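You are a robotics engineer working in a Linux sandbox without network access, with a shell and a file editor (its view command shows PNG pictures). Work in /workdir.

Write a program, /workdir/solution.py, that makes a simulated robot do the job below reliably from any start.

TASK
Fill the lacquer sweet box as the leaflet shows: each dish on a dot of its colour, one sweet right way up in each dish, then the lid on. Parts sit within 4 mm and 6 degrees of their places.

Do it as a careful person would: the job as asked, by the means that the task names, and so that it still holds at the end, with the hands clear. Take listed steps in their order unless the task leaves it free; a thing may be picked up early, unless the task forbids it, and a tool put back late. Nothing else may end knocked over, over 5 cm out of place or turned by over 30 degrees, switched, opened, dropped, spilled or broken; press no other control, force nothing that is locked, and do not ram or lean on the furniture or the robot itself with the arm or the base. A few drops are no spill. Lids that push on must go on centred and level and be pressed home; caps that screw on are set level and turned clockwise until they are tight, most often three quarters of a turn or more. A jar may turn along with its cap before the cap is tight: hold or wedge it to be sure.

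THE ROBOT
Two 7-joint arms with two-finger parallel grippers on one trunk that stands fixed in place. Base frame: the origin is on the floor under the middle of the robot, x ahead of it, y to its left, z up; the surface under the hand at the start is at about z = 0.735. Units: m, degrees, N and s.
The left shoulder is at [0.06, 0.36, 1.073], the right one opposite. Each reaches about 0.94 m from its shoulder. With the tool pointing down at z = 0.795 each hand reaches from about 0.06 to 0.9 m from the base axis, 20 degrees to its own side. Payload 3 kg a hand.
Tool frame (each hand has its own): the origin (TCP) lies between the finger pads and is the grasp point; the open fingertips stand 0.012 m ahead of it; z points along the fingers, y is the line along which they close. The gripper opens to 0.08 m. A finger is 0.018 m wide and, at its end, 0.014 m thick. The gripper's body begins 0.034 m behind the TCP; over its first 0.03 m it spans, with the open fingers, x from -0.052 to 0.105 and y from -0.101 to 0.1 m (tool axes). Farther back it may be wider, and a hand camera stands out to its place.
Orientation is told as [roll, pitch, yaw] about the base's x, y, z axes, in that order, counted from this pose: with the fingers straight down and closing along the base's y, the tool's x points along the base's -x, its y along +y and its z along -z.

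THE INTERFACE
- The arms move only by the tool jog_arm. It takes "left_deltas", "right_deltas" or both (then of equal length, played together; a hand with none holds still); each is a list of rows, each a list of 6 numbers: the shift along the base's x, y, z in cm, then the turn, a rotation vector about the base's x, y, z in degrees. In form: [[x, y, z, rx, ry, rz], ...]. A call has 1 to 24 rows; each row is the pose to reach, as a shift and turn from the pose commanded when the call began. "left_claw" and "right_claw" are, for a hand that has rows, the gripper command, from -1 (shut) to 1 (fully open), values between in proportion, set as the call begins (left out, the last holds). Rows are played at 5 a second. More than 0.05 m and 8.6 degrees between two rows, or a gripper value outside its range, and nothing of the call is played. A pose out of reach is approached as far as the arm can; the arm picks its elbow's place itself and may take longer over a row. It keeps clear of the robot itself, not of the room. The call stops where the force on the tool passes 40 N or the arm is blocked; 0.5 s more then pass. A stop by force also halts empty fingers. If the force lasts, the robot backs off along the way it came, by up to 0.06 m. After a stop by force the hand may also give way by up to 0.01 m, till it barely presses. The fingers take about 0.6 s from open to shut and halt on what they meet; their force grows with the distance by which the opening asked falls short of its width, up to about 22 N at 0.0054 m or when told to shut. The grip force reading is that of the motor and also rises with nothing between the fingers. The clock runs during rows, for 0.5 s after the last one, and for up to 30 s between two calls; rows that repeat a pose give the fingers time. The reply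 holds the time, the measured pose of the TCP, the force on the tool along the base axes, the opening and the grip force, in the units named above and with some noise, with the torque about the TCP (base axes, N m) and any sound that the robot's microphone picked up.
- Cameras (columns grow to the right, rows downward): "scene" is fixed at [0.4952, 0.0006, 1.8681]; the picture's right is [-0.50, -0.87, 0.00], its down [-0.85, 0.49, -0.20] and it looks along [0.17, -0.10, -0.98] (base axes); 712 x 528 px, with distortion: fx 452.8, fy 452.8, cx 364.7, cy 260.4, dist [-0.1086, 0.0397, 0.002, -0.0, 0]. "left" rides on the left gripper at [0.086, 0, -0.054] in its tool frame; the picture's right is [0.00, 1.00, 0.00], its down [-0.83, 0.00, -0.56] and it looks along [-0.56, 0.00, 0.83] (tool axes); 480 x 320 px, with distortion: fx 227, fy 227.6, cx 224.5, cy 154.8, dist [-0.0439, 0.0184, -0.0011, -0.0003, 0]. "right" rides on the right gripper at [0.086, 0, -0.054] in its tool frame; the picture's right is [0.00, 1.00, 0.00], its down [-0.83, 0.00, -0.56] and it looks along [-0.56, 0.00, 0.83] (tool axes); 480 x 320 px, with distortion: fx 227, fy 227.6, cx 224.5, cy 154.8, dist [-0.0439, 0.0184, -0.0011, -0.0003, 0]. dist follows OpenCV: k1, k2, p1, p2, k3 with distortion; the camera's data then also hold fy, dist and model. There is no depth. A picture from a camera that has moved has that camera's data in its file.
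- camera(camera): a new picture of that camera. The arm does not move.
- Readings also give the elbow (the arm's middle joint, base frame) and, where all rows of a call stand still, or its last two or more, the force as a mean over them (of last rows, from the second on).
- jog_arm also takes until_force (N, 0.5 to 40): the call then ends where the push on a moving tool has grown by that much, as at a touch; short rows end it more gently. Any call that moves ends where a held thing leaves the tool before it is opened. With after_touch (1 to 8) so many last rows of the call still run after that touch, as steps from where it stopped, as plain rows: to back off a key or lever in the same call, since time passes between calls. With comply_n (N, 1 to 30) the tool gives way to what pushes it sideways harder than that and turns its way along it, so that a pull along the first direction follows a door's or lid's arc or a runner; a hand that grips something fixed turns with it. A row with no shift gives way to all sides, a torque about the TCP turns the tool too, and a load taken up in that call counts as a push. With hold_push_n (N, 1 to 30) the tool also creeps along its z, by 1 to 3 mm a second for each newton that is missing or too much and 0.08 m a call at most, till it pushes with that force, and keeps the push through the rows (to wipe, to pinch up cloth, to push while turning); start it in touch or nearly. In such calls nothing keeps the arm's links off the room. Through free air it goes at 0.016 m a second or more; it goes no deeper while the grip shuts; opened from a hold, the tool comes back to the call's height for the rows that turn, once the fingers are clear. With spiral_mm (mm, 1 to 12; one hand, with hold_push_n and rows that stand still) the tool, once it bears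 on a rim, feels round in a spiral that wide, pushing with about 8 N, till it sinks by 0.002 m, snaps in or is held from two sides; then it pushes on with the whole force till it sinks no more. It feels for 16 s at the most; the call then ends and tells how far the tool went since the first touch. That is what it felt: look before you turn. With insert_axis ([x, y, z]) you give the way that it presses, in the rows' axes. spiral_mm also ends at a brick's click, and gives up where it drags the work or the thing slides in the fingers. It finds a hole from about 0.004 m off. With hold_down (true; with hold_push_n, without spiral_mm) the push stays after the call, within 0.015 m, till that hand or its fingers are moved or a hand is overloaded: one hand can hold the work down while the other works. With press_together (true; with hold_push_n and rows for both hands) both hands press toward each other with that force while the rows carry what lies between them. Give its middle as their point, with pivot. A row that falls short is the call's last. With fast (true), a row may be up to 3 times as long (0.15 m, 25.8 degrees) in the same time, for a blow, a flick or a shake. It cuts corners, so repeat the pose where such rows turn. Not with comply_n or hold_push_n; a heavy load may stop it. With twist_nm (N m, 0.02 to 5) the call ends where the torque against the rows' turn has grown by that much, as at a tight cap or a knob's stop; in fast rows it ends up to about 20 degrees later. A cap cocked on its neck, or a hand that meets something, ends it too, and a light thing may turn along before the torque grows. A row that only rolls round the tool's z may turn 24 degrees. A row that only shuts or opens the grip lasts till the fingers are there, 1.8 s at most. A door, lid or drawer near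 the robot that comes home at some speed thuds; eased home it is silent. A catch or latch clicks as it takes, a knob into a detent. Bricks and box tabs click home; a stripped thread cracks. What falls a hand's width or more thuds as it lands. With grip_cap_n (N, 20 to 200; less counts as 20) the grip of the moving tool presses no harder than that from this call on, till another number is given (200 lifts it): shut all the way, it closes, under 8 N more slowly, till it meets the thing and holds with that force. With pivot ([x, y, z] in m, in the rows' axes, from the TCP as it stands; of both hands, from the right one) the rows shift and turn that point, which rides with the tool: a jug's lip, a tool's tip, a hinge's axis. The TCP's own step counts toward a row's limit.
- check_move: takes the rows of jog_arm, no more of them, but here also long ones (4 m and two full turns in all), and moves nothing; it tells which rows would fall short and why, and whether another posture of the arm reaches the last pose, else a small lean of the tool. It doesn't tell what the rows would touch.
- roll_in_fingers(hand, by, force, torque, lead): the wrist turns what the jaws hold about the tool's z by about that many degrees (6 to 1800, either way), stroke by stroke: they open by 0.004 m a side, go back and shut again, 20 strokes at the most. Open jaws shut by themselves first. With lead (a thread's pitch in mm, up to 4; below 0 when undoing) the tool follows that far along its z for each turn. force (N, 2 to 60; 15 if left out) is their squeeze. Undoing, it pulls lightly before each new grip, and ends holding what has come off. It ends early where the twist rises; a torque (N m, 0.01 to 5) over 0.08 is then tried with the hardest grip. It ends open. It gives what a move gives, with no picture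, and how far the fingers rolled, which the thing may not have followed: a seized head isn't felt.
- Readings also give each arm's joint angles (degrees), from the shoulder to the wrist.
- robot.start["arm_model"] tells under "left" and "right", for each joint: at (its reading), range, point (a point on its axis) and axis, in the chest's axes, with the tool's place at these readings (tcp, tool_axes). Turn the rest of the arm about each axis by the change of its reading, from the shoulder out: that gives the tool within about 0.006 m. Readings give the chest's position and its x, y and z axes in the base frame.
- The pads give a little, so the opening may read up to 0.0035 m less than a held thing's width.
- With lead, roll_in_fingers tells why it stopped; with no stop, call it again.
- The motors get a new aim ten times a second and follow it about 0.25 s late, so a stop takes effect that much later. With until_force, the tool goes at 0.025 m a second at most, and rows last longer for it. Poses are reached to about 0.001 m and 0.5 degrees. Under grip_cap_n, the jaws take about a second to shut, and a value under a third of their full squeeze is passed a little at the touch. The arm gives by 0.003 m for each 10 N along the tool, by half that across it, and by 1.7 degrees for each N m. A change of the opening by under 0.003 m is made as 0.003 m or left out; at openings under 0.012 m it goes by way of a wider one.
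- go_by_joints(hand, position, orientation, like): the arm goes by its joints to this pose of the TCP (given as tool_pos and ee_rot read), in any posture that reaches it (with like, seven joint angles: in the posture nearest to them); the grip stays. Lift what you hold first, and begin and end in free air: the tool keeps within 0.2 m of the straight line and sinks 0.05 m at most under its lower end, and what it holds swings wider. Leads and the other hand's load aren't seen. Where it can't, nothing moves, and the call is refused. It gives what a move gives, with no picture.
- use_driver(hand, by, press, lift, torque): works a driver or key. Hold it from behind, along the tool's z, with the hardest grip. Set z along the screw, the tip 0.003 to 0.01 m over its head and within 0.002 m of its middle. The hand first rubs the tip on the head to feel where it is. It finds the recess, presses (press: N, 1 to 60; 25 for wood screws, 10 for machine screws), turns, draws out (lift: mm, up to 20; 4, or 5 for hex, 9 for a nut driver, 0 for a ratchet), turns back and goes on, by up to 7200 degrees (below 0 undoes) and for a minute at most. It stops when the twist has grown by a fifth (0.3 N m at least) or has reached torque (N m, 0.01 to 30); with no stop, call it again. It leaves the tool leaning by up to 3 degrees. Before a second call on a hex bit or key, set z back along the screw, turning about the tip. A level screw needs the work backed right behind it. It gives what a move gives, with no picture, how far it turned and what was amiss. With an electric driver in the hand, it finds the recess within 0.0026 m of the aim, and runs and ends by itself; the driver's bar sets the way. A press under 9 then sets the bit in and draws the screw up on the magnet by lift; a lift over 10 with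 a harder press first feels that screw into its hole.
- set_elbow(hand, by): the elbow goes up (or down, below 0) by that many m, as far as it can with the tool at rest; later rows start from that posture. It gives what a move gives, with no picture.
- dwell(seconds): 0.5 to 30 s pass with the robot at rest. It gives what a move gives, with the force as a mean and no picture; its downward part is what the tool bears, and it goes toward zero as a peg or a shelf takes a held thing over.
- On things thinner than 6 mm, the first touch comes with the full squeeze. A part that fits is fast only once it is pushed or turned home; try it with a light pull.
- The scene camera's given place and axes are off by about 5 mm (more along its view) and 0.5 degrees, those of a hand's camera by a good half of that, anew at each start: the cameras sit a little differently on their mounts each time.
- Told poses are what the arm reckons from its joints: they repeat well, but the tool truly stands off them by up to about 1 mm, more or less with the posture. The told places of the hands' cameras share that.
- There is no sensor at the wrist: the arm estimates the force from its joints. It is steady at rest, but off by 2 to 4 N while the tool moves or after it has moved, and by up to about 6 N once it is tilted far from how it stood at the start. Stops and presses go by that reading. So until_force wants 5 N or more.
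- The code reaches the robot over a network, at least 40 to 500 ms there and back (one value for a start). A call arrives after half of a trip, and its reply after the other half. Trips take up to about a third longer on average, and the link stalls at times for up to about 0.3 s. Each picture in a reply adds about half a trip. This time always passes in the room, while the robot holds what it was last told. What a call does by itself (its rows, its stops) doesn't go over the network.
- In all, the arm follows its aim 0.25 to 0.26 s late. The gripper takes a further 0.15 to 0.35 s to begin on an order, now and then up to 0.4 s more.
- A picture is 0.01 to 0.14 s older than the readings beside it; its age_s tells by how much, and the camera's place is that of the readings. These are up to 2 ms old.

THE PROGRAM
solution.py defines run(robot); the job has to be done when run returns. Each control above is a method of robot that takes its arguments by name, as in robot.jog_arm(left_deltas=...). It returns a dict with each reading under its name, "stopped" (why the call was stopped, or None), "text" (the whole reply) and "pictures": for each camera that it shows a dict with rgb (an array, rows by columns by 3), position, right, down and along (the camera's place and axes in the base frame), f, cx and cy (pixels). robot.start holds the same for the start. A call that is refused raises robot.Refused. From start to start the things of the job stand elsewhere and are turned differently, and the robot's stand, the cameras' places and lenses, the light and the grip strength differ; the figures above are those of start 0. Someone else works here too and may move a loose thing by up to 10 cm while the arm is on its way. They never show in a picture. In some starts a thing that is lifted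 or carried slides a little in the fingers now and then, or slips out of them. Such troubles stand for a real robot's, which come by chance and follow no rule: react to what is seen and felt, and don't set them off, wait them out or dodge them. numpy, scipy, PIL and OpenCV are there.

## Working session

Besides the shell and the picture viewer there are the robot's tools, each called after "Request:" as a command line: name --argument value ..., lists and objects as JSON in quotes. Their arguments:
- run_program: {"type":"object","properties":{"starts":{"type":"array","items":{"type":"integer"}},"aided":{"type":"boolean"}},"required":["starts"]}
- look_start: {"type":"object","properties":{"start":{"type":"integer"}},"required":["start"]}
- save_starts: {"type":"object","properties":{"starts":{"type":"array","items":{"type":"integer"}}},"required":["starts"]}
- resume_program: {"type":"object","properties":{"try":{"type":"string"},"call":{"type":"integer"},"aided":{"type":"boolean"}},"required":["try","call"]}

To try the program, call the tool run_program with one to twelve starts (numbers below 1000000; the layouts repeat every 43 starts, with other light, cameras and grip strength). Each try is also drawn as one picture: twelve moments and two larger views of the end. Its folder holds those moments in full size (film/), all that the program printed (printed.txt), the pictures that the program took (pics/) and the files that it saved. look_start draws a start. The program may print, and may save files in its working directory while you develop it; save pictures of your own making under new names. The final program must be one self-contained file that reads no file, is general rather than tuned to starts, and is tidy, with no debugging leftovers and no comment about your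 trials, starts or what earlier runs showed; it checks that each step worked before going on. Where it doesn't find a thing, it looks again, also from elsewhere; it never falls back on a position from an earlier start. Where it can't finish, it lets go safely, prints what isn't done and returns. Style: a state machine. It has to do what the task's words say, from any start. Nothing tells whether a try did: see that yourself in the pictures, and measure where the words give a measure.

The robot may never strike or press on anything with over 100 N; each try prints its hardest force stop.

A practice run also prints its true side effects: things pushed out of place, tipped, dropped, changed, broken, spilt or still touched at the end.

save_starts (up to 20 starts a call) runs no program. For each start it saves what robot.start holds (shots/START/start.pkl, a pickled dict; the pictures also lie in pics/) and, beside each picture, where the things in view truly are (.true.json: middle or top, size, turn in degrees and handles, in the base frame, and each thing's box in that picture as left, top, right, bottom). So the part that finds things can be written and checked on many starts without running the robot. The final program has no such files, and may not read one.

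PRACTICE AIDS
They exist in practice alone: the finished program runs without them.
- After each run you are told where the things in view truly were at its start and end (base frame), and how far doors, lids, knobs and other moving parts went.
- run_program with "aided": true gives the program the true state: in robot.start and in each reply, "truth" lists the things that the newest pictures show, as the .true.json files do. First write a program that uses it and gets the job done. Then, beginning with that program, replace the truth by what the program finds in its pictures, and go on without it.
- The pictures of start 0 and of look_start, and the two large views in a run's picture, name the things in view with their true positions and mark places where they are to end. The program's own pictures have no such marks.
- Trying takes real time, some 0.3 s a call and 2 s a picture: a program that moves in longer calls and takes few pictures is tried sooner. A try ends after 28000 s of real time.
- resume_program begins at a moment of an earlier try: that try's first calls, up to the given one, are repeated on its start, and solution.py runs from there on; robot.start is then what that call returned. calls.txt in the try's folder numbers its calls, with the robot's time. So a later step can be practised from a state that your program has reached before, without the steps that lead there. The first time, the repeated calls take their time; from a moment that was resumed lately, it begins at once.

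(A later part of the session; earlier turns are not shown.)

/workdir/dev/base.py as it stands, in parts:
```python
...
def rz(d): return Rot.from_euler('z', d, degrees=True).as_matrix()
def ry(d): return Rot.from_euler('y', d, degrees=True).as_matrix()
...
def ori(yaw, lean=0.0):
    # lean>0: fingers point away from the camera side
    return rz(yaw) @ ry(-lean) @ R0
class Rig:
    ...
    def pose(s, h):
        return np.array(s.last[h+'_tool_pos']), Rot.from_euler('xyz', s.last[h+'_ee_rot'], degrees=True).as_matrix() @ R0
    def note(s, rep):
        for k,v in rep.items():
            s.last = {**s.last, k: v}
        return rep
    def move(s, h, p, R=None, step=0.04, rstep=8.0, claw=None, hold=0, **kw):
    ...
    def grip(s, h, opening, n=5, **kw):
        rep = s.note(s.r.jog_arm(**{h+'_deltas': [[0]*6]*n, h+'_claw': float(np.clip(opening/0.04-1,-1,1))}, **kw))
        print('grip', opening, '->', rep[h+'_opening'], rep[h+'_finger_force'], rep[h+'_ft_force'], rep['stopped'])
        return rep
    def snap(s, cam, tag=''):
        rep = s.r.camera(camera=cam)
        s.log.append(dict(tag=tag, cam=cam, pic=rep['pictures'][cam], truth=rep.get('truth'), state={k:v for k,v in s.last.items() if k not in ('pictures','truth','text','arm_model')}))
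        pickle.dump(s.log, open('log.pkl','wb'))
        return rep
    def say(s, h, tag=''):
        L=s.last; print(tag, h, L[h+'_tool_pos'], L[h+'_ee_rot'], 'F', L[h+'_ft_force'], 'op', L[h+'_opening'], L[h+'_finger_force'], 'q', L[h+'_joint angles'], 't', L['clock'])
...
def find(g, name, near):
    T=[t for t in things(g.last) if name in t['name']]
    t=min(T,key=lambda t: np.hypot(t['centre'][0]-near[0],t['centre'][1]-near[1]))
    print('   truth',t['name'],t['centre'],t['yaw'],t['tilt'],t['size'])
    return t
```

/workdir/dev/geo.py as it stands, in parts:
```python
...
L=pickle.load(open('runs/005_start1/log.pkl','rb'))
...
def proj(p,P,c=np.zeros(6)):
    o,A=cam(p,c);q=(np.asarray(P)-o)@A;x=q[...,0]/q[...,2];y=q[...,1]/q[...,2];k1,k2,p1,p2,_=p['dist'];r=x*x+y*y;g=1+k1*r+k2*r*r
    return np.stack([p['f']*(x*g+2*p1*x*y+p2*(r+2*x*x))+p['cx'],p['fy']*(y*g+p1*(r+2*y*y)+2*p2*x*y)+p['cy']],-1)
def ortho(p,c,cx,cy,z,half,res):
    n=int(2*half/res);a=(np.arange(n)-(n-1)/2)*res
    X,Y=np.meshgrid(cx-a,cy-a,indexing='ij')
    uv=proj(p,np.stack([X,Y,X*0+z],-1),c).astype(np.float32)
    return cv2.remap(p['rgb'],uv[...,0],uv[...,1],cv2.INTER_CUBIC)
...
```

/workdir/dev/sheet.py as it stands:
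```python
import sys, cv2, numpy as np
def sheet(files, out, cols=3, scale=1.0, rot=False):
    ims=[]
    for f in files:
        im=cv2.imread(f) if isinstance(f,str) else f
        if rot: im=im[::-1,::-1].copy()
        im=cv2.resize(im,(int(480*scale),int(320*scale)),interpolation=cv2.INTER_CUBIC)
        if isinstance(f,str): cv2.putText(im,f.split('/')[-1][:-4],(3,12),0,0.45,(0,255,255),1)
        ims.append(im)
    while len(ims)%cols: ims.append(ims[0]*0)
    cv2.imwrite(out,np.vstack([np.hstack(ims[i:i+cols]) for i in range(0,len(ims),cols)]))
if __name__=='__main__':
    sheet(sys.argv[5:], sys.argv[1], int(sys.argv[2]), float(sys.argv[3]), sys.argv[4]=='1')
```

View /tmp/a.png

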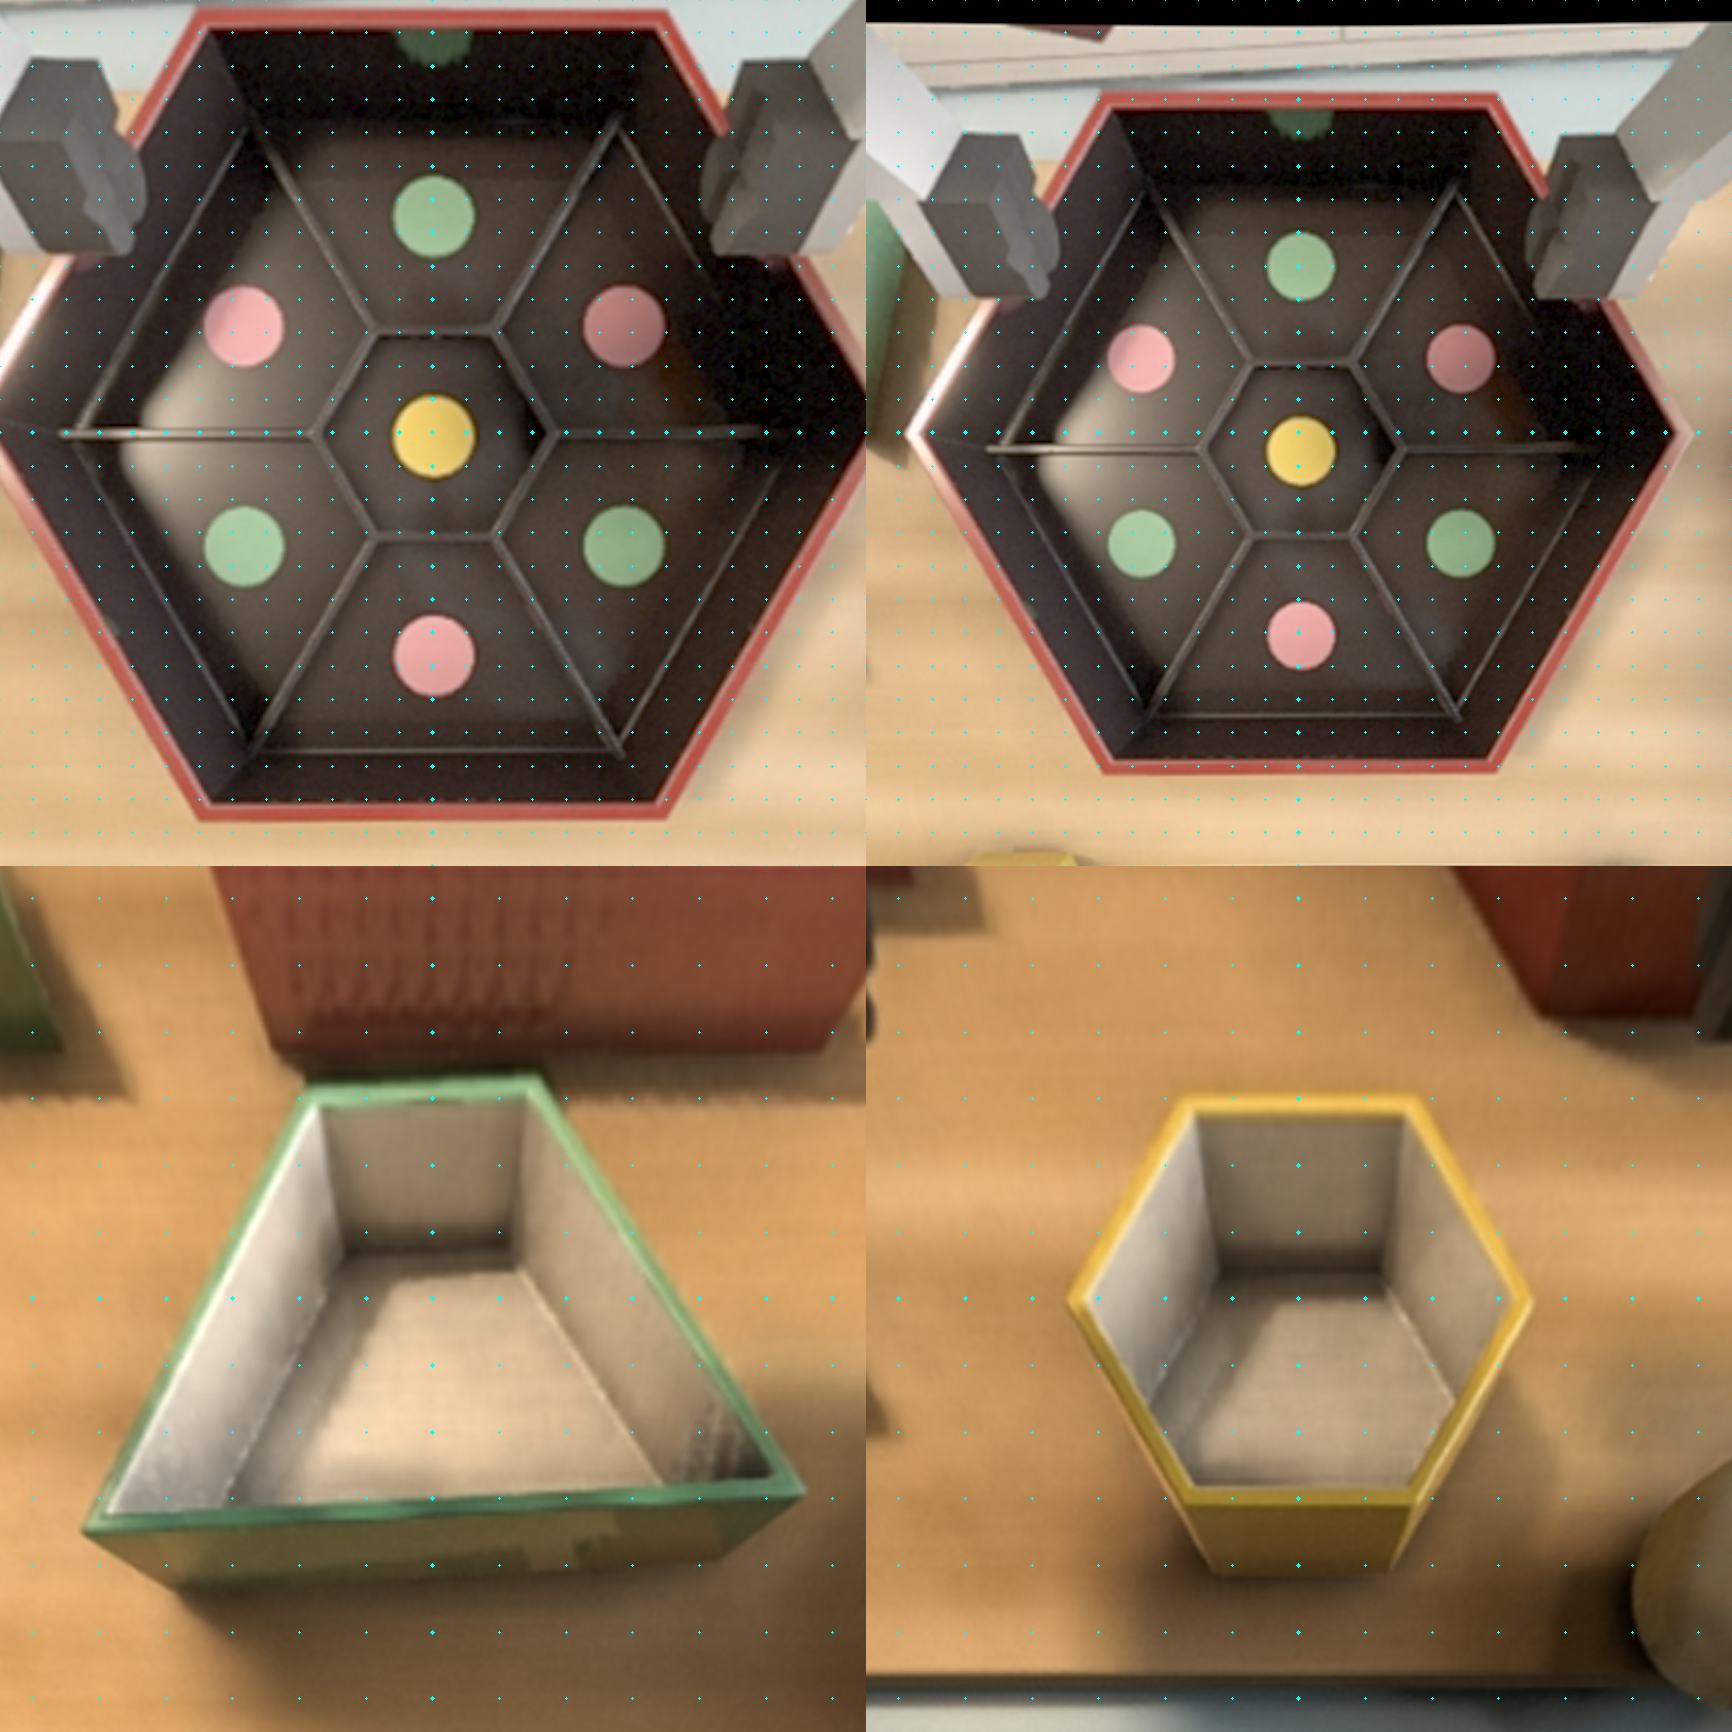

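```bash
cd /workdir; sed -i "s/if rep\['stopped'\]: print('STOP', rep\['stopped'\])/if rep['stopped'] and 'as was asked' not in rep['stopped']: print('STOP', rep['stopped'])/" dev/base.py
cat > dev/e4.py <<'E'
def pick(g,h,name,near,close=-0.62,z=0.772):
    c=np.array(near)
    for k in range(4):
        t=find(g,name,c); c2=np.array(t['centre'][:2]); yaw=t['yaw']+180
        if k and np.linalg.norm(c2-c)<0.002: break
        c=c2
        g.move(h,[c[0],c[1],0.83],ori(yaw),claw=close); g.move(h,[c[0],c[1],0.797],hold=2)
    g.move(h,[c[0],c[1],z],step=0.01,hold=2); g.grip(h,0.05)
    p=g.pose(h)[0]; g.move(h,[p[0],p[1],0.84]); find(g,name,c); g.say(h)
def probe(g,h,c,yaw,offs,z=0.778):
    for dx,dy,da in offs:
        p=np.array([c[0]+dx/1000,c[1]+dy/1000,z+0.012])
        g.move(h,p,ori(yaw+da),hold=2,step=0.02); g.move(h,p,ori(yaw+da),hold=2)
        g.move(h,p-[0,0,0.015],ori(yaw+da),step=0.002,until_force=5)
        q=g.pose(h)[0]; print('off',dx,dy,da,'->',((q-[c[0],c[1],z])*1000).round(1),g.last[h+'_ft_force'],g.last[h+'_ee_rot'])
        g.move(h,p,step=0.01)
def run(robot):
    g = Rig(robot)
    g.move('left', [0.45,0.45,1.05], ori(0))
    h='right'
    pick(g,h,'yellow',[0.518,-0.025])
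    c=[0.698,-0.13]
    g.move(h,[c[0],c[1],0.84],ori(90)); g.snap(h,'y')
    probe(g,h,c,90,[(0,0,0),(1,0,0),(2,0,0),(3,0,0),(-1,0,0),(-2,0,0),(-3,0,0),(0,2,0),(0,-2,0),(0,3,0),(0,0,3),(0,0,6)])
    g.move(h,[c[0],c[1],0.79],ori(90),hold=2); g.move(h,[c[0],c[1],0.776],step=0.002,until_force=5); g.grip(h,0.015); g.move(h,[c[0],c[1],0.85]); find(g,'yellow',c); g.snap(h,'y')
    pick(g,h,'pink',[0.651,0.1])
    c=[0.698-0.065,-0.13]
    g.move(h,[c[0],c[1],0.84],ori(90)); g.snap(h,'p'); g.move(h,[c[0],c[1],0.80],step=0.005,until_force=5); g.snap(h,'p')
    probe(g,h,c,90,[(0,0,0),(1,0,0),(-1,0,0),(-2,0,0),(0,1,0),(0,2,0),(0,3,0),(0,-1,0),(0,-2,0),(0,-3,0),(0,0,2),(0,0,-2)])
    g.move(h,[c[0],c[1],0.79],ori(90),hold=2); g.move(h,[c[0],c[1],0.776],step=0.002,until_force=5); g.grip(h,0.015); g.move(h,[c[0],c[1],0.85]); find(g,'pink',c); g.snap(h,'p'); find(g,'yellow',c)
    # leaning inside grip
    c=np.array([0.553,0.121])
    for lean,z in ((10,0.775),(14,0.775),(14,0.772),(18,0.773)):
        for k in range(4):
            t=find(g,'green',c); c2=np.array(t['centre'][:2]); yaw=t['yaw']+180
            if k and np.linalg.norm(c2-c)<0.002: break
            c=c2; R=rz(yaw-90)@ry(-lean)@ori(90)
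            g.move(h,[c[0],c[1],0.83],R,claw=-0.62); g.move(h,[c[0],c[1],0.80],R,hold=2)
        g.move(h,[c[0],c[1],z],R,step=0.01,hold=2); g.grip(h,0.05); print('LEAN',lean,z); find(g,'green',c)
        g.move(h,[c[0],c[1],0.83],R); find(g,'green',c); g.snap(h,'lean')
        g.move(h,[c[0],c[1]-0.03,0.85],rz(-30)@R); g.move(h,[c[0],c[1],0.83],R,hold=10); find(g,'green',c)
        g.move(h,[c[0],c[1],z],R,step=0.01,until_force=6); g.grip(h,0.015); g.move(h,[c[0],c[1],0.83],R)
    print('.'*2600)
E
cat dev/base.py dev/e4.py > solution.py
```

```text
(no output)
```

Request:
run_program --starts '[1]' --aided true

```text
start 1: the program ran to its end; ended at 313 s after 169 calls; force stops 0; side effects: none; picture: runs/008_start1/film.png
truly, at the start (base frame, m): pink fan dish middle [0.756, 0.242, 0.761], turned -90.0 degrees; mooncake middle [0.522, -0.324, 0.759], turned -90.0 degrees; green fan dish middle [0.756, 0.054, 0.761], turned -12.0 degrees; white pastry middle [0.456, -0.273, 0.754], turned 85.0 degrees; pink fan dish middle [0.651, 0.1, 0.761], turned -90.0 degrees; mooncake middle [0.531, -0.591, 0.755], turned -178.0 degrees; green fan dish middle [0.651, 0.242, 0.761], turned -90.0 degrees; white pastry middle [0.483, -0.108, 0.759], turned 132.0 degrees; pink fan dish middle [0.552, 0.3, 0.761], turned -114.0 degrees; mooncake middle [0.459, -0.183, 0.755], turned 113.0 degrees; green fan dish middle [0.553, 0.121, 0.761], turned -87.0 degrees; white pastry middle [0.451, -0.442, 0.753], turned -104.0 degrees; yellow six-sided dish middle [0.518, -0.025, 0.761], turned -90.0 degrees; dried persimmon middle [0.522, -0.251, 0.757], turned -90.0 degrees; lacquer lid middle [0.692, -0.435, 0.768], turned -90.0 degrees; sweet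 box board middle [0.64, -0.13, 0.741], turned -90.0 degrees
truly, at the end (base frame, m): pink fan dish middle [0.756, 0.242, 0.761], turned -90.0 degrees; mooncake middle [0.522, -0.324, 0.759], turned -90.0 degrees; green fan dish middle [0.756, 0.054, 0.761], turned -12.0 degrees; white pastry middle [0.455, -0.273, 0.754], turned 85.0 degrees; pink fan dish middle [0.632, -0.131, 0.773], turned -90.0 degrees; mooncake middle [0.531, -0.592, 0.755], turned -177.0 degrees; green fan dish middle [0.651, 0.242, 0.761], turned -90.0 degrees; white pastry middle [0.483, -0.108, 0.759], turned 132.0 degrees; pink fan dish middle [0.552, 0.3, 0.761], turned -114.0 degrees; mooncake middle [0.458, -0.183, 0.755], turned 113.0 degrees; green fan dish middle [0.566, 0.12, 0.761], turned -86.0 degrees; white pastry middle [0.451, -0.442, 0.753], turned -104.0 degrees; yellow six-sided dish middle [0.696, -0.13, 0.767], turned -90.0 degrees; dried persimmon middle [0.522, -0.251, 0.757], turned -90.0 degrees; lacquer lid middle [0.692, -0.435, 0.768], turned -90.0 degrees; sweet box board middle [0.64, -0.13, 0.741], turned -90.0 degrees
...............................................................................................................................................................................................................................................................................................................................................................................................................................................................................................................................................................................................................................................................................................................................................................................................................................................................................................................................................................................................................................................................................................................................................................................................................................................................................................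....................................................................................................................................................................................................................................................................................................................................................................................................................................................................................................................................................................................................................................................................................................................................................................................................................................................................................................................................................................................................................................................................................................................................................................................................................................................................................................
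```

```bash
cd /workdir; D=$(ls -d runs/* | tail -1); cat $D/printed.txt | sed 's/\[0.11, 0.065, 0.028\]//' | cut -c1-130 | head -80; P=$D/pics; python3 dev/sheet.py /tmp/b.png 3 1.0 0 $(ls $P/*png | grep -v 000_)
```

```text
   truth yellow six-sided dish [0.518, -0.025, 0.761] -90.0 0 [0.071, 0.061, 0.028]
   truth yellow six-sided dish [0.571, 0.018, 0.761] -88.0 0 [0.071, 0.061, 0.028]
   truth yellow six-sided dish [0.571, 0.018, 0.761] -88.0 0 [0.071, 0.061, 0.028]
grip 0.05 -> 0.0283 0.1 [1.3, 1.5, -0.2] None
   truth yellow six-sided dish [0.571, 0.018, 0.828] -88.0 0 [0.071, 0.061, 0.028]
 right [0.571, 0.0174, 0.8391] [0.0, 0.3, 91.9] F [-0.2, 1.8, -1.7] op 0.0283 0.1 q [20.1, 34.6, 17.3, 107.5, -15.6, 40.4, -45.4] 
off 0 0 0 -> [-0.2 -0.2  0.3] [-0.1, 0.9, 0.4] [-0.1, -0.3, 90.0]
off 1 0 0 -> [1.5 0.4 6.9] [0.2, 0.4, 1.0] [0.0, 0.1, 90.0]
off 2 0 0 -> [ 2.4 -0.1  7.1] [0.3, 0.6, 1.1] [0.1, 0.1, 90.0]
off 3 0 0 -> [3.3 0.  7.2] [1.3, 0.8, -0.1] [-0.3, 0.0, 89.9]
off -1 0 0 -> [-0.8  0.   6.3] [0.6, 0.8, -0.7] [0.4, 0.2, 89.9]
off -2 0 0 -> [-1.9 -0.2  6.8] [0.2, 1.3, -0.2] [0.2, 0.1, 89.8]
off -3 0 0 -> [-2.4  0.1  7.2] [-0.7, 0.1, 1.1] [-0.1, -0.3, 89.8]
off 0 2 0 -> [0.4 2.4 7.2] [-0.4, 0.1, 0.1] [0.1, 0.1, 89.8]
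off 0 -2 0 -> [ 0.1 -2.1  7.3] [0.1, -0.1, 0.3] [-0.1, -0.3, 89.8]
off 0 3 0 -> [-0.1  2.6  7. ] [-0.1, -0.6, 0.2] [0.1, 0.0, 89.8]
off 0 0 3 -> [0.1 0.5 7.2] [-0.4, 0.9, 2.4] [0.1, 0.1, 93.0]
off 0 0 6 -> [-0.3  0.2  7.3] [0.2, 1.7, 0.3] [0.0, 0.1, 96.2]
grip 0.015 -> 0.0154 0.0 [0.0, 1.7, -0.8] None
   truth yellow six-sided dish [0.698, -0.13, 0.767] -90.0 0 [0.071, 0.061, 0.028]
   truth pink fan dish [0.651, 0.1, 0.761] -90.0 0 
   truth pink fan dish [0.651, 0.1, 0.761] -90.0 0 
grip 0.05 -> 0.0319 0.1 [0.4, 1.4, 0.6] None
   truth pink fan dish [0.652, 0.099, 0.829] -90.0 0 
 right [0.6516, 0.0997, 0.8398] [-0.1, -0.1, 89.8] F [0.3, 1.7, -1.1] op 0.0319 0.1 q [26.5, 53.4, 16.3, 73.0, -15.9, 55.6, -44.3]
off 0 0 0 -> [1.1 0.4 3.9] [0.1, 0.5, 0.5] [0.1, 0.0, 89.7]
off 1 0 0 -> [1.4 0.1 7.3] [-0.5, 3.0, -1.4] [0.0, 0.0, 90.2]
off -1 0 0 -> [-0.6  0.2  5.4] [1.1, 1.4, 0.1] [-0.2, 0.1, 90.0]
off -2 0 0 -> [-0.4  0.   3.8] [0.8, 1.0, 0.1] [0.3, -0.2, 90.0]
off 0 1 0 -> [-0.2  1.3  7.5] [0.3, 0.6, 0.6] [-0.1, -0.1, 90.0]
off 0 2 0 -> [-0.1  2.2  7.4] [0.0, 1.8, -0.1] [-0.2, -0.1, 90.1]
off 0 3 0 -> [0.  3.  7.5] [0.0, -0.1, -0.2] [0.0, -0.2, 89.7]
off 0 -1 0 -> [-0.1 -1.   7.4] [-0.4, 1.8, 0.9] [-0.2, 0.0, 90.1]
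off 0 -2 0 -> [ 0.3 -2.3  7.8] [-0.9, 1.7, -0.2] [0.2, -0.2, 90.1]
off 0 -3 0 -> [ 0.  -2.9  7.5] [-1.1, 2.0, -0.8] [-0.2, 0.0, 90.1]
off 0 0 2 -> [-0.4 -0.3  7.5] [-0.5, 1.6, 1.4] [-0.1, -0.1, 91.7]
off 0 0 -2 -> [-0.4  0.2  7.5] [-0.3, 0.0, 0.7] [-0.1, -0.1, 87.9]
grip 0.015 -> 0.0148 0.0 [0.2, 1.1, 1.1] None
   truth pink fan dish [0.632, -0.131, 0.773] -90.0 6 
   truth yellow six-sided dish [0.696, -0.13, 0.767] -90.0 0 [0.071, 0.061, 0.028]
   truth green fan dish [0.553, 0.121, 0.761] -87.0 0 
   truth green fan dish [0.553, 0.121, 0.761] -87.0 0 
grip 0.05 -> 0.0328 0.0 [-0.2, 0.2, 0.8] None
LEAN 10 0.775
   truth green fan dish [0.554, 0.121, 0.761] -87.0 1 
   truth green fan dish [0.554, 0.121, 0.815] -87.0 1 
   truth green fan dish [0.554, 0.121, 0.816] -87.0 1 
grip 0.015 -> 0.0151 0.0 [-0.3, 1.4, 0.7] None
   truth green fan dish [0.554, 0.121, 0.761] -87.0 0 
   truth green fan dish [0.554, 0.121, 0.761] -87.0 0 
grip 0.05 -> 0.0361 0.1 [-1.0, 0.3, 3.9] None
LEAN 14 0.775
   truth green fan dish [0.556, 0.121, 0.762] -87.0 3 
   truth green fan dish [0.558, 0.12, 0.813] -87.0 3 
   truth green fan dish [0.557, 0.121, 0.816] -87.0 3 
grip 0.015 -> 0.0151 0.1 [0.3, 2.5, 1.5] None
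   truth green fan dish [0.558, 0.121, 0.761] -87.0 0 
   truth green fan dish [0.558, 0.121, 0.761] -87.0 0 
grip 0.05 -> 0.0322 0.0 [-2.4, 0.7, 8.4] None
LEAN 14 0.772
   truth green fan dish [0.56, 0.122, 0.765] -86.0 8 
   truth green fan dish [0.56, 0.119, 0.813] -86.0 8 
   truth green fan dish [0.56, 0.121, 0.818] -86.0 8 
grip 0.015 -> 0.0151 0.2 [-0.5, 1.3, 1.5] None
   truth green fan dish [0.562, 0.121, 0.761] -86.0 0 
   truth green fan dish [0.562, 0.121, 0.761] -86.0 0 
grip 0.05 -> 0.0325 0.1 [-0.9, 0.4, 8.8] None
LEAN 18 0.773
   truth green fan dish [0.565, 0.122, 0.766] -85.0 10 
   truth green fan dish [0.565, 0.119, 0.812] -86.0 10 
   truth green fan dish [0.565, 0.121, 0.817] -85.0 10 
grip 0.015 -> 0.0154 0.0 [0.9, 0.7, 0.8] None
..................................................................................................................................
```

View /tmp/b.png

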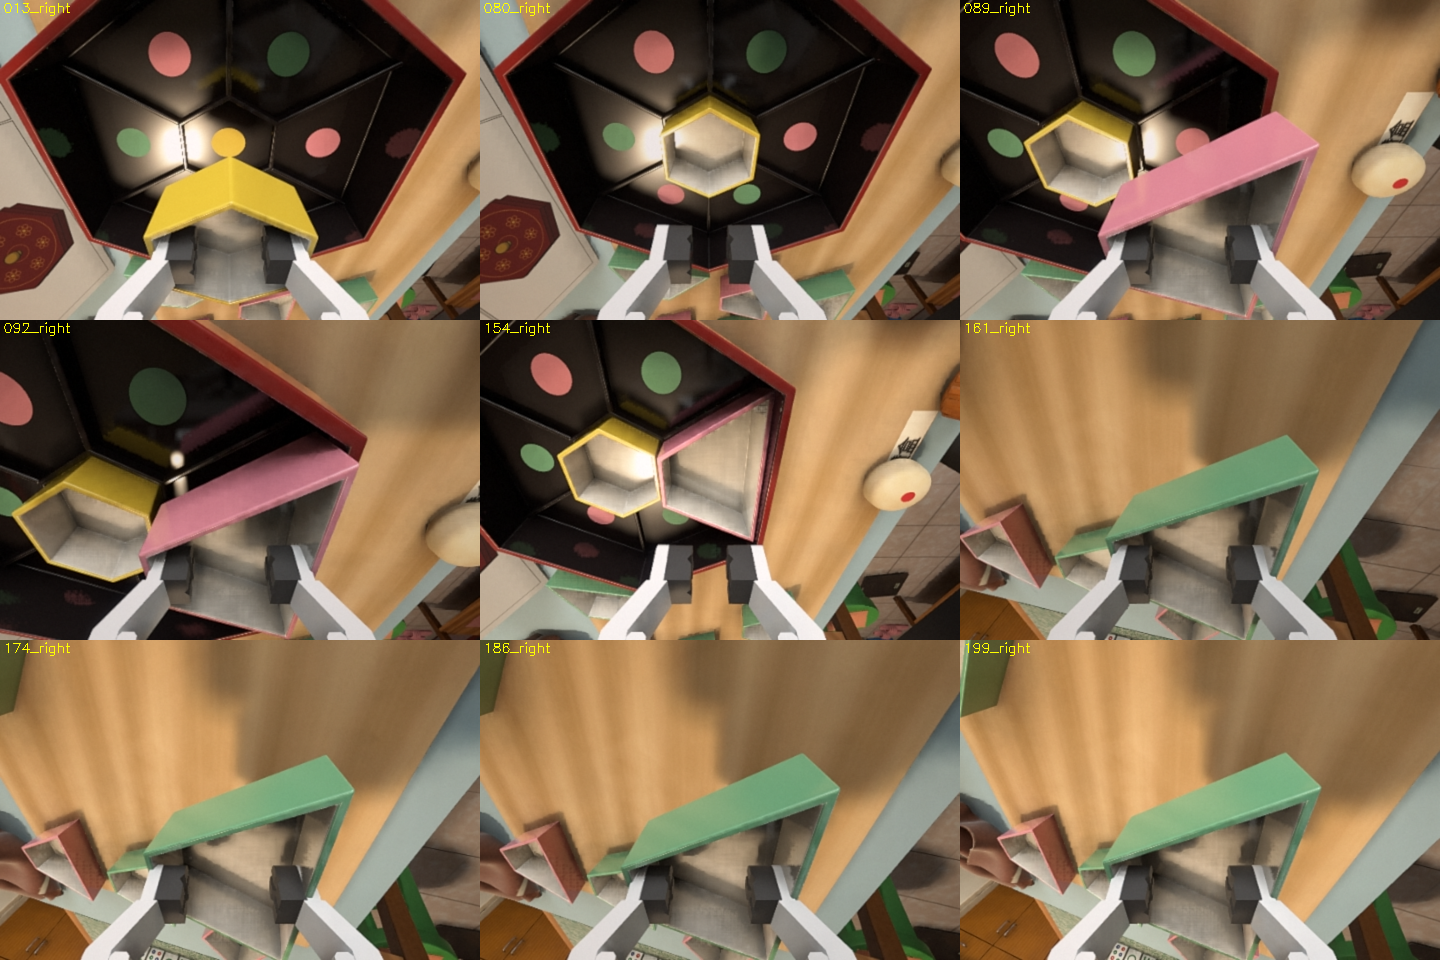

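```bash
cd /workdir; cat > dev/e5.py <<'E'
def pick(g,h,name,near,close=-0.62,z=0.772):
    c=np.array(near)
    for k in range(4):
        t=find(g,name,c); c2=np.array(t['centre'][:2]); yaw=t['yaw']+180
        if k and np.linalg.norm(c2-c)<0.002: break
        c=c2
        g.move(h,[c[0],c[1],0.83],ori(yaw),claw=close); g.move(h,[c[0],c[1],0.797],hold=2)
    g.move(h,[c[0],c[1],z],step=0.01,hold=2); g.grip(h,0.05)
    p=g.pose(h)[0]; g.move(h,[p[0],p[1],0.84]); find(g,name,c); g.say(h)
def rel(g,h,c,z=0.778):
    return ((g.pose(h)[0]-[c[0],c[1],z])*1000).round(1),g.last[h+'_ft_force'],g.last[h+'_ee_rot'],g.last['clock']
def probe(g,h,c,yaw,offs,name,z=0.778):
    for dx,dy,da in offs:
        p=np.array([c[0]+dx/1000,c[1]+dy/1000,z+0.012])
        g.move(h,p,ori(yaw+da),hold=2,step=0.02); g.move(h,p,ori(yaw+da),hold=2)
        g.move(h,p-[0,0,0.015],ori(yaw+da),step=0.002,until_force=5)
        print('off',dx,dy,da,'->',*rel(g,h,c))
        rep=g.note(g.r.jog_arm(**{h+'_deltas':[[0]*6]*3},hold_push_n=8,spiral_mm=4))
        print('    sp',*rel(g,h,c),rep['stopped'],[l for l in rep['text'].split('\n') if not l.startswith(('left','right_','right joints','chest','clock'))])
        find(g,name,c)
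        g.move(h,g.pose(h)[0]+[0,0,0.012],step=0.01)
def play(g,h,c):
    p,R=g.pose(h)
    for d in ([1,0],[-1,0],[0,1],[0,-1]):
        g.move(h,p+np.r_[d,0]*0.005,R,step=0.0004,until_force=5); print('play',d,*rel(g,h,c)); g.move(h,p,R,step=0.002)
    for a in (4,-4):
        g.move(h,p,rz(a)@R,rstep=0.3,twist_nm=0.2); print('twist',a,*rel(g,h,c),g.last[h+'_ft_torque']); g.move(h,p,R,rstep=1)
def run(robot):
    g = Rig(robot)
    g.move('left', [0.45,0.45,1.05], ori(0))
    h='right'
    pick(g,h,'pink',[0.651,0.1])
    c=[0.698-0.0655,-0.13]
    g.move(h,[c[0],c[1],0.84],ori(90)); g.move(h,[c[0]+0.001,c[1],0.80],step=0.005,until_force=5)
    probe(g,h,c,90,[(0,0,0),(1.5,0,0),(0,2,0),(1,-1.5,0),(0,0,1),(0,0,-2),(0,0,0)],'pink')
    g.move(h,g.pose(h)[0]-[0,0,0.011],step=0.002,until_force=5); print(*rel(g,h,c)); play(g,h,c)
    g.grip(h,0.015); g.move(h,[c[0],c[1],0.85]); find(g,'pink',c); g.snap(h,'p')
    pick(g,h,'yellow',[0.518,-0.025])
    c=[0.698,-0.13]
    g.move(h,[c[0],c[1],0.84],ori(90)); g.move(h,[c[0]+0.001,c[1],0.80],step=0.005,until_force=5)
    probe(g,h,c,90,[(1.5,0,0),(0,2,0),(1,-1.5,0),(1,1,2),(0,0,0)],'yellow')
    g.move(h,g.pose(h)[0]-[0,0,0.011],step=0.002,until_force=5); print(*rel(g,h,c)); play(g,h,c)
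    g.grip(h,0.015); g.move(h,[c[0],c[1],0.85]); find(g,'yellow',c); g.snap(h,'y')
    g.move(h,[0.66,-0.13,0.83],ori(0,-34)); g.snap(h,'top')
E
cat dev/base.py dev/e5.py > solution.py; sed -i 's/^def run(robot):/def run(robot):\n    import sys; sys.stdout=open("out.txt","w",buffering=1)/' solution.py
```

```text
(no output)
```

Request:
run_program --starts '[1]' --aided true

```text
start 1: the program ran to its end; ended at 321 s after 109 calls; force stops 0; side effects: none; picture: runs/009_start1/film.png
truly, at the start (base frame, m): pink fan dish middle [0.756, 0.242, 0.761], turned -90.0 degrees; mooncake middle [0.522, -0.324, 0.759], turned -90.0 degrees; green fan dish middle [0.756, 0.054, 0.761], turned -12.0 degrees; white pastry middle [0.456, -0.273, 0.754], turned 85.0 degrees; pink fan dish middle [0.651, 0.1, 0.761], turned -90.0 degrees; mooncake middle [0.531, -0.591, 0.755], turned -178.0 degrees; green fan dish middle [0.651, 0.242, 0.761], turned -90.0 degrees; white pastry middle [0.483, -0.108, 0.759], turned 132.0 degrees; pink fan dish middle [0.552, 0.3, 0.761], turned -114.0 degrees; mooncake middle [0.459, -0.183, 0.755], turned 113.0 degrees; green fan dish middle [0.553, 0.121, 0.761], turned -87.0 degrees; white pastry middle [0.451, -0.442, 0.753], turned -104.0 degrees; yellow six-sided dish middle [0.518, -0.025, 0.761], turned -90.0 degrees; dried persimmon middle [0.522, -0.251, 0.757], turned -90.0 degrees; lacquer lid middle [0.692, -0.435, 0.768], turned -90.0 degrees; sweet box board middle [0.64, -0.13, 0.741], turned -90.0 degrees
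truly, at the end (base frame, m): pink fan dish middle [0.756, 0.242, 0.761], turned -90.0 degrees; mooncake middle [0.522, -0.324, 0.759], turned -90.0 degrees; green fan dish middle [0.756, 0.054, 0.761], turned -12.0 degrees; white pastry middle [0.455, -0.273, 0.754], turned 84.0 degrees; pink fan dish middle [0.632, -0.136, 0.767], turned -90.0 degrees; mooncake middle [0.531, -0.593, 0.754], turned -177.0 degrees; green fan dish middle [0.651, 0.242, 0.761], turned -90.0 degrees; white pastry middle [0.483, -0.108, 0.759], turned 132.0 degrees; pink fan dish middle [0.552, 0.3, 0.761], turned -114.0 degrees; mooncake middle [0.457, -0.183, 0.754], turned 114.0 degrees; green fan dish middle [0.553, 0.121, 0.761], turned -87.0 degrees; white pastry middle [0.45, -0.442, 0.753], turned -104.0 degrees; yellow six-sided dish middle [0.698, -0.133, 0.774], turned -90.0 degrees; dried persimmon middle [0.522, -0.251, 0.757], turned -90.0 degrees; lacquer lid middle [0.692, -0.435, 0.768], turned -90.0 degrees; lacquer sweet box middle [0.696, -0.136, 0.77], turned -90.0 degrees
```

```bash
cd /workdir; D=$(ls -d runs/* | tail -1); cat $D/out.txt | sed 's/\[0.11, 0.065, 0.028\]//; s/\[0.071, 0.061, 0.028\]//' | cut -c1-330 | head -80
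```

```text
   truth pink fan dish [0.651, 0.1, 0.761] -90.0 0 
   truth pink fan dish [0.651, 0.1, 0.761] -90.0 0 
grip 0.05 -> 0.0319 0.1 [0.7, 1.4, -0.7] None
   truth pink fan dish [0.651, 0.099, 0.828] -90.0 0 
 right [0.6512, 0.0994, 0.8388] [0.2, 0.0, 89.9] F [0.0, 2.2, -1.4] op 0.0319 0.1 q [24.8, 54.0, 18.7, 72.8, -18.1, 56.2, -43.5] t 17.5
off 0 0 0 -> [0.4 0.  5.7] [0.7, 2.2, 0.0] [-0.1, 0.0, 89.9] 27.3
    sp [ 0.9 -0.2  2.2] [-0.3, -4.3, 9.5] [0.8, -0.2, 88.2] 44.8 None ['the right tool went since the first touch: [-0.0007, -0.0004, -0.0016]']
   truth pink fan dish [0.633, -0.131, 0.769] -92.0 1 
off 1.5 0 0 -> [ 1.7 -0.2  7. ] [0.0, 1.2, 0.4] [0.0, 0.0, 90.1] 51.1
    sp [2.1 3.2 1. ] [0.6, 0.7, 1.2] [2.1, -0.3, 88.8] 58.5 stopped in row 3 (right hand): it sank and bears again, or is held from two sides; the commanded pose is now the measured one ['the right tool went since the first touch: [0.0002, 0.0035, -0.0059]', 'stopped in row 3 (right hand): it sank and bears again, or is held fro
   truth pink fan dish [0.634, -0.127, 0.768] -91.0 2 
off 0 2 0 -> [-0.2  1.8  7.1] [-0.6, 1.6, 0.7] [-0.1, -0.1, 90.3] 64.5
    sp [0.6 4.  1.3] [-0.2, 0.4, 0.2] [2.0, -0.5, 89.3] 69.7 stopped in row 3 (right hand): it sank and bears again, or is held from two sides; the commanded pose is now the measured one ['the right tool went since the first touch: [0.0006, 0.0022, -0.0056]', 'stopped in row 3 (right hand): it sank and bears again, or is held fr
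   truth pink fan dish [0.633, -0.127, 0.768] -91.0 2 
off 1 -1.5 0 -> [ 1.1 -1.1  7.2] [-1.3, 0.8, 0.0] [-0.5, 0.3, 89.7] 76.0
    sp [ 0.9 -2.9  6.5] [0.6, -2.2, 8.6] [-0.5, 0.0, 90.0] 93.5 None ['the right tool went since the first touch: [-0.0008, -0.0008, -0.0002]']
   truth pink fan dish [0.634, -0.133, 0.774] -90.0 1 
off 0 0 1 -> [-0.7 -0.2  6.8] [-1.1, 0.8, 0.2] [0.0, 0.0, 91.1] 99.6
    sp [-0.3  0.1  1. ] [0.5, 1.2, 0.5] [2.1, -0.5, 89.2] 103.3 stopped in row 3 (right hand): it sank and bears again, or is held from two sides; the commanded pose is now the measured one ['the right tool went since the first touch: [0.0003, -0.0003, -0.0054]', 'stopped in row 3 (right hand): it sank and bears again, or is hel
   truth pink fan dish [0.632, -0.131, 0.768] -91.0 2 
off 0 0 -2 -> [0.4 0.1 7.9] [-0.1, 0.7, 0.4] [-0.2, 0.0, 87.9] 109.6
    sp [ 5.2 -2.4  1.2] [1.0, 1.2, 0.6] [2.1, 0.3, 88.8] 117.5 stopped in row 3 (right hand): it sank and bears again, or is held from two sides; the commanded pose is now the measured one ['the right tool went since the first touch: [0.0045, -0.0024, -0.0065]', 'stopped in row 3 (right hand): it sank and bears again, or is held
   truth pink fan dish [0.637, -0.133, 0.768] -91.0 2 
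off 0 0 0 -> [0.5 0.3 6.7] [0.7, 1.9, -0.6] [-0.1, 0.0, 90.1] 123.7
    sp [ 2.8 -3.4  1.2] [0.9, 1.0, 0.2] [2.2, 0.2, 90.2] 129.2 stopped in row 3 (right hand): it sank and bears again, or is held from two sides; the commanded pose is now the measured one ['the right tool went since the first touch: [0.0021, -0.0037, -0.0054]', 'stopped in row 3 (right hand): it sank and bears again, or is held
   truth pink fan dish [0.635, -0.134, 0.768] -90.0 2 
[ 3.  -3.7  2.2] [0.0, 1.4, -0.4] [2.3, 0.1, 90.2] 132.6
play [1, 0] [ 7.7 -3.6  2.2] [-0.1, 0.8, -0.2] [2.3, 0.1, 90.2] 136.1
play [-1, 0] [ 1.9 -4.2  2.8] [1.0, 0.1, -0.9] [2.4, 0.1, 90.2] 139.9
play [0, 1] [3.1 0.7 1.7] [0.4, -1.0, 1.1] [2.3, 0.1, 90.1] 144.4
play [0, -1] [ 3.3 -7.9  2.4] [1.8, -0.2, -1.2] [2.3, 0.1, 90.2] 150.3
STOP stopped in row 6 (right hand): the torque grew by the amount asked; the commanded pose is now the measured one
twist 4 [ 2.5 -3.4  2.5] [0.4, 1.1, 0.2] [1.9, -0.1, 91.5] 154.4 [-0.19, -0.12, -0.24]
STOP stopped in row 6 (right hand): the torque grew by the amount asked; the commanded pose is now the measured one
twist -4 [ 3.  -3.6  1.8] [0.1, 1.9, -0.1] [2.3, 0.1, 89.3] 158.7 [-0.23, -0.14, -0.11]
grip 0.015 -> 0.0148 0.1 [-0.7, 0.9, 0.2] None
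   truth pink fan dish [0.635, -0.134, 0.767] -90.0 0 
   truth yellow six-sided dish [0.518, -0.025, 0.761] -90.0 0 
   truth yellow six-sided dish [0.518, -0.025, 0.761] -90.0 0 
grip 0.05 -> 0.0283 0.1 [1.2, 0.4, 0.4] None
   truth yellow six-sided dish [0.518, -0.025, 0.829] -90.0 0 
 right [0.5182, -0.0247, 0.8393] [0.0, 0.1, 89.9] F [-0.6, 0.2, -0.5] op 0.0283 0.0 q [12.8, 26.4, 22.8, 122.9, -18.1, 33.9, -41.2] t 177.5
off 1.5 0 0 -> [ 2.1 -0.6  6.7] [0.4, 0.0, -0.3] [-0.1, -0.2, 89.9] 187.5
    sp [ 1.7 -4.9 -0.4] [-1.4, 0.6, 0.4] [0.3, 0.2, 89.9] 192.6 stopped in row 3 (right hand): it sank and bears again, or is held from two sides; the commanded pose is now the measured one ['the right tool went since the first touch: [-0.0005, -0.0043, -0.0069]', 'stopped in row 3 (right hand): it sank and bears again, or is he
   truth yellow six-sided dish [0.7, -0.135, 0.767] -90.0 0 
off 0 2 0 -> [-0.3  1.6  6.8] [0.1, 1.2, 1.0] [-0.2, 0.1, 89.9] 198.7
    sp [-0.3  1.3  6.3] [1.5, 3.8, 8.8] [0.0, -0.2, 89.8] 216.2 None ['the right tool went since the first touch: [-0.0002, -0.0002, -0.0004]']
   truth yellow six-sided dish [0.698, -0.129, 0.774] -90.0 1 
off 1 -1.5 0 -> [ 1.8 -1.9  6.9] [1.3, 0.5, 0.7] [0.3, 0.0, 90.1] 222.5
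    sp [-2.5 -4.7 -0.4] [-0.4, 0.4, 1.8] [0.0, 0.7, 89.7] 228.6 stopped in row 3 (right hand): it sank and bears again, or is held from two sides; the commanded pose is now the measured one ['the right tool went since the first touch: [-0.0041, -0.003, -0.007]', 'stopped in row 3 (right hand): it sank and bears again, or is held
   truth yellow six-sided dish [0.695, -0.135, 0.767] -90.0 0 
off 1 1 2 -> [1.7 0.3 6.9] [1.3, 1.1, 0.8] [0.0, -0.1, 92.0] 234.9
    sp [ 1.5 -0.8  6.4] [1.0, 2.8, 7.6] [-0.1, 0.2, 92.2] 252.5 None ['the right tool went since the first touch: [-0.0003, -0.0014, -0.0001]']
   truth yellow six-sided dish [0.7, -0.131, 0.774] -88.0 0 
off 0 0 0 -> [0.4 0.  6.5] [0.8, 2.5, 0.1] [-0.1, 0.1, 89.9] 258.9
    sp [ 0.5 -0.3  6. ] [1.1, 2.9, 10.0] [-0.1, -0.6, 89.8] 276.5 None ['the right tool went since the first touch: [0.0, -0.0003, -0.0004]']
   truth yellow six-sided dish [0.699, -0.13, 0.774] -90.0 1 
[-0.5 -2.8  6.3] [0.3, -0.4, -0.4] [0.0, -0.2, 89.8] 280.0
play [1, 0] [ 5.2 -2.9  6.7] [0.5, 0.5, 0.8] [0.0, -0.1, 89.8] 283.6
play [-1, 0] [-4.8 -3.2  6.1] [3.4, -0.5, 2.3] [-0.1, -0.2, 89.8] 288.7
play [0, 1] [0.6 1.6 7. ] [-0.6, -2.0, 2.8] [0.1, -0.2, 89.7] 294.0
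play [0, -1] [-0.7 -6.3  6.4] [0.8, 4.3, 3.5] [-0.2, -0.4, 90.0] 300.1
STOP stopped in row 11 (right hand): the torque grew by the amount asked; the commanded pose is now the measured one
twist 4 [-0.2 -3.4  6.5] [-0.5, 1.2, 1.0] [0.2, 0.4, 92.6] 305.1 [-0.24, -0.17, -0.24]
twist -4 [-1.1 -2.9  6.6] [0.5, 0.7, -0.1] [0.0, -0.2, 86.1] 311.0 [-0.12, -0.11, -0.23]
grip 0.015 -> 0.0154 0.0 [2.0, 1.0, -0.9] None
   truth yellow six-sided dish [0.698, -0.133, 0.774] -90.0 0 
```

```bash
cd /workdir; cat > dev/geo2.py <<'E'
import sys; sys.path.insert(0,'dev')
from geo import *
c=np.load('/tmp/c.npy')
idx={'008':2,'013':4,'018':6,'011':3}; off={'008':(0,0),'013':(864,0),'018':(0,576),'011':(864,576)}
def tri(d):
    f=lambda P:np.concatenate([proj(L[idx[k]]['pic'],P,c)-np.array([479.5-(u-off[k][0])/1.8,319.5-(v-off[k][1])/1.8]) for k,(u,v) in d.items()])
    s=least_squares(f,[0.85,-0.13,0.8]);print((s.x-[0.698,-0.13,0]).round(4),np.std(s.fun).round(2))
tri({'011':(998,1093),'013':(997,403),'018':(296,978)})
tri({'011':(1660,1065),'013':(1683,371),'008':(659,373)})
tri({'008':(294,225),'013':(1346,227),'018':(661,800),'011':(1339,928)})
tri({'008':(283,57),'013':(1342,57),'011':(1338,788)})
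# leaflet panel 7 enlarged, lid ortho
im=L[2]['pic']['rgb'][::-1,::-1]
a=cv2.resize(im[35:135,150:275],(875,700),interpolation=cv2.INTER_CUBIC)
b=ortho(L[13]['pic'],c,0.692,-0.435,0.763,0.14,0.0004)
for k in range(-13,14):
    cv2.circle(b,(350+25*k,350),1,(0,255,255),-1);cv2.circle(b,(350,350+25*k),1,(0,255,255),-1)
cv2.imwrite('/tmp/a.png',np.hstack([a,b])[...,::-1])
E
python3 dev/geo2.py
python3 -c "
import sys; sys.path.insert(0,'dev')
from sheet import *
sheet([f'shots/{i}/pics/000_{c}.png' for i in (2,4,7,8,13,17,22,25,28,33) for c in ('left','right')],'/tmp/b.png',4,0.8)"
```

```text
[0.1443 0.195  0.7362] 0.71
[ 0.1662 -0.2282  0.7379] 0.57
[ 0.1996 -0.0133  0.8229] 0.35
[ 0.2458 -0.0114  0.8969] 0.37
```

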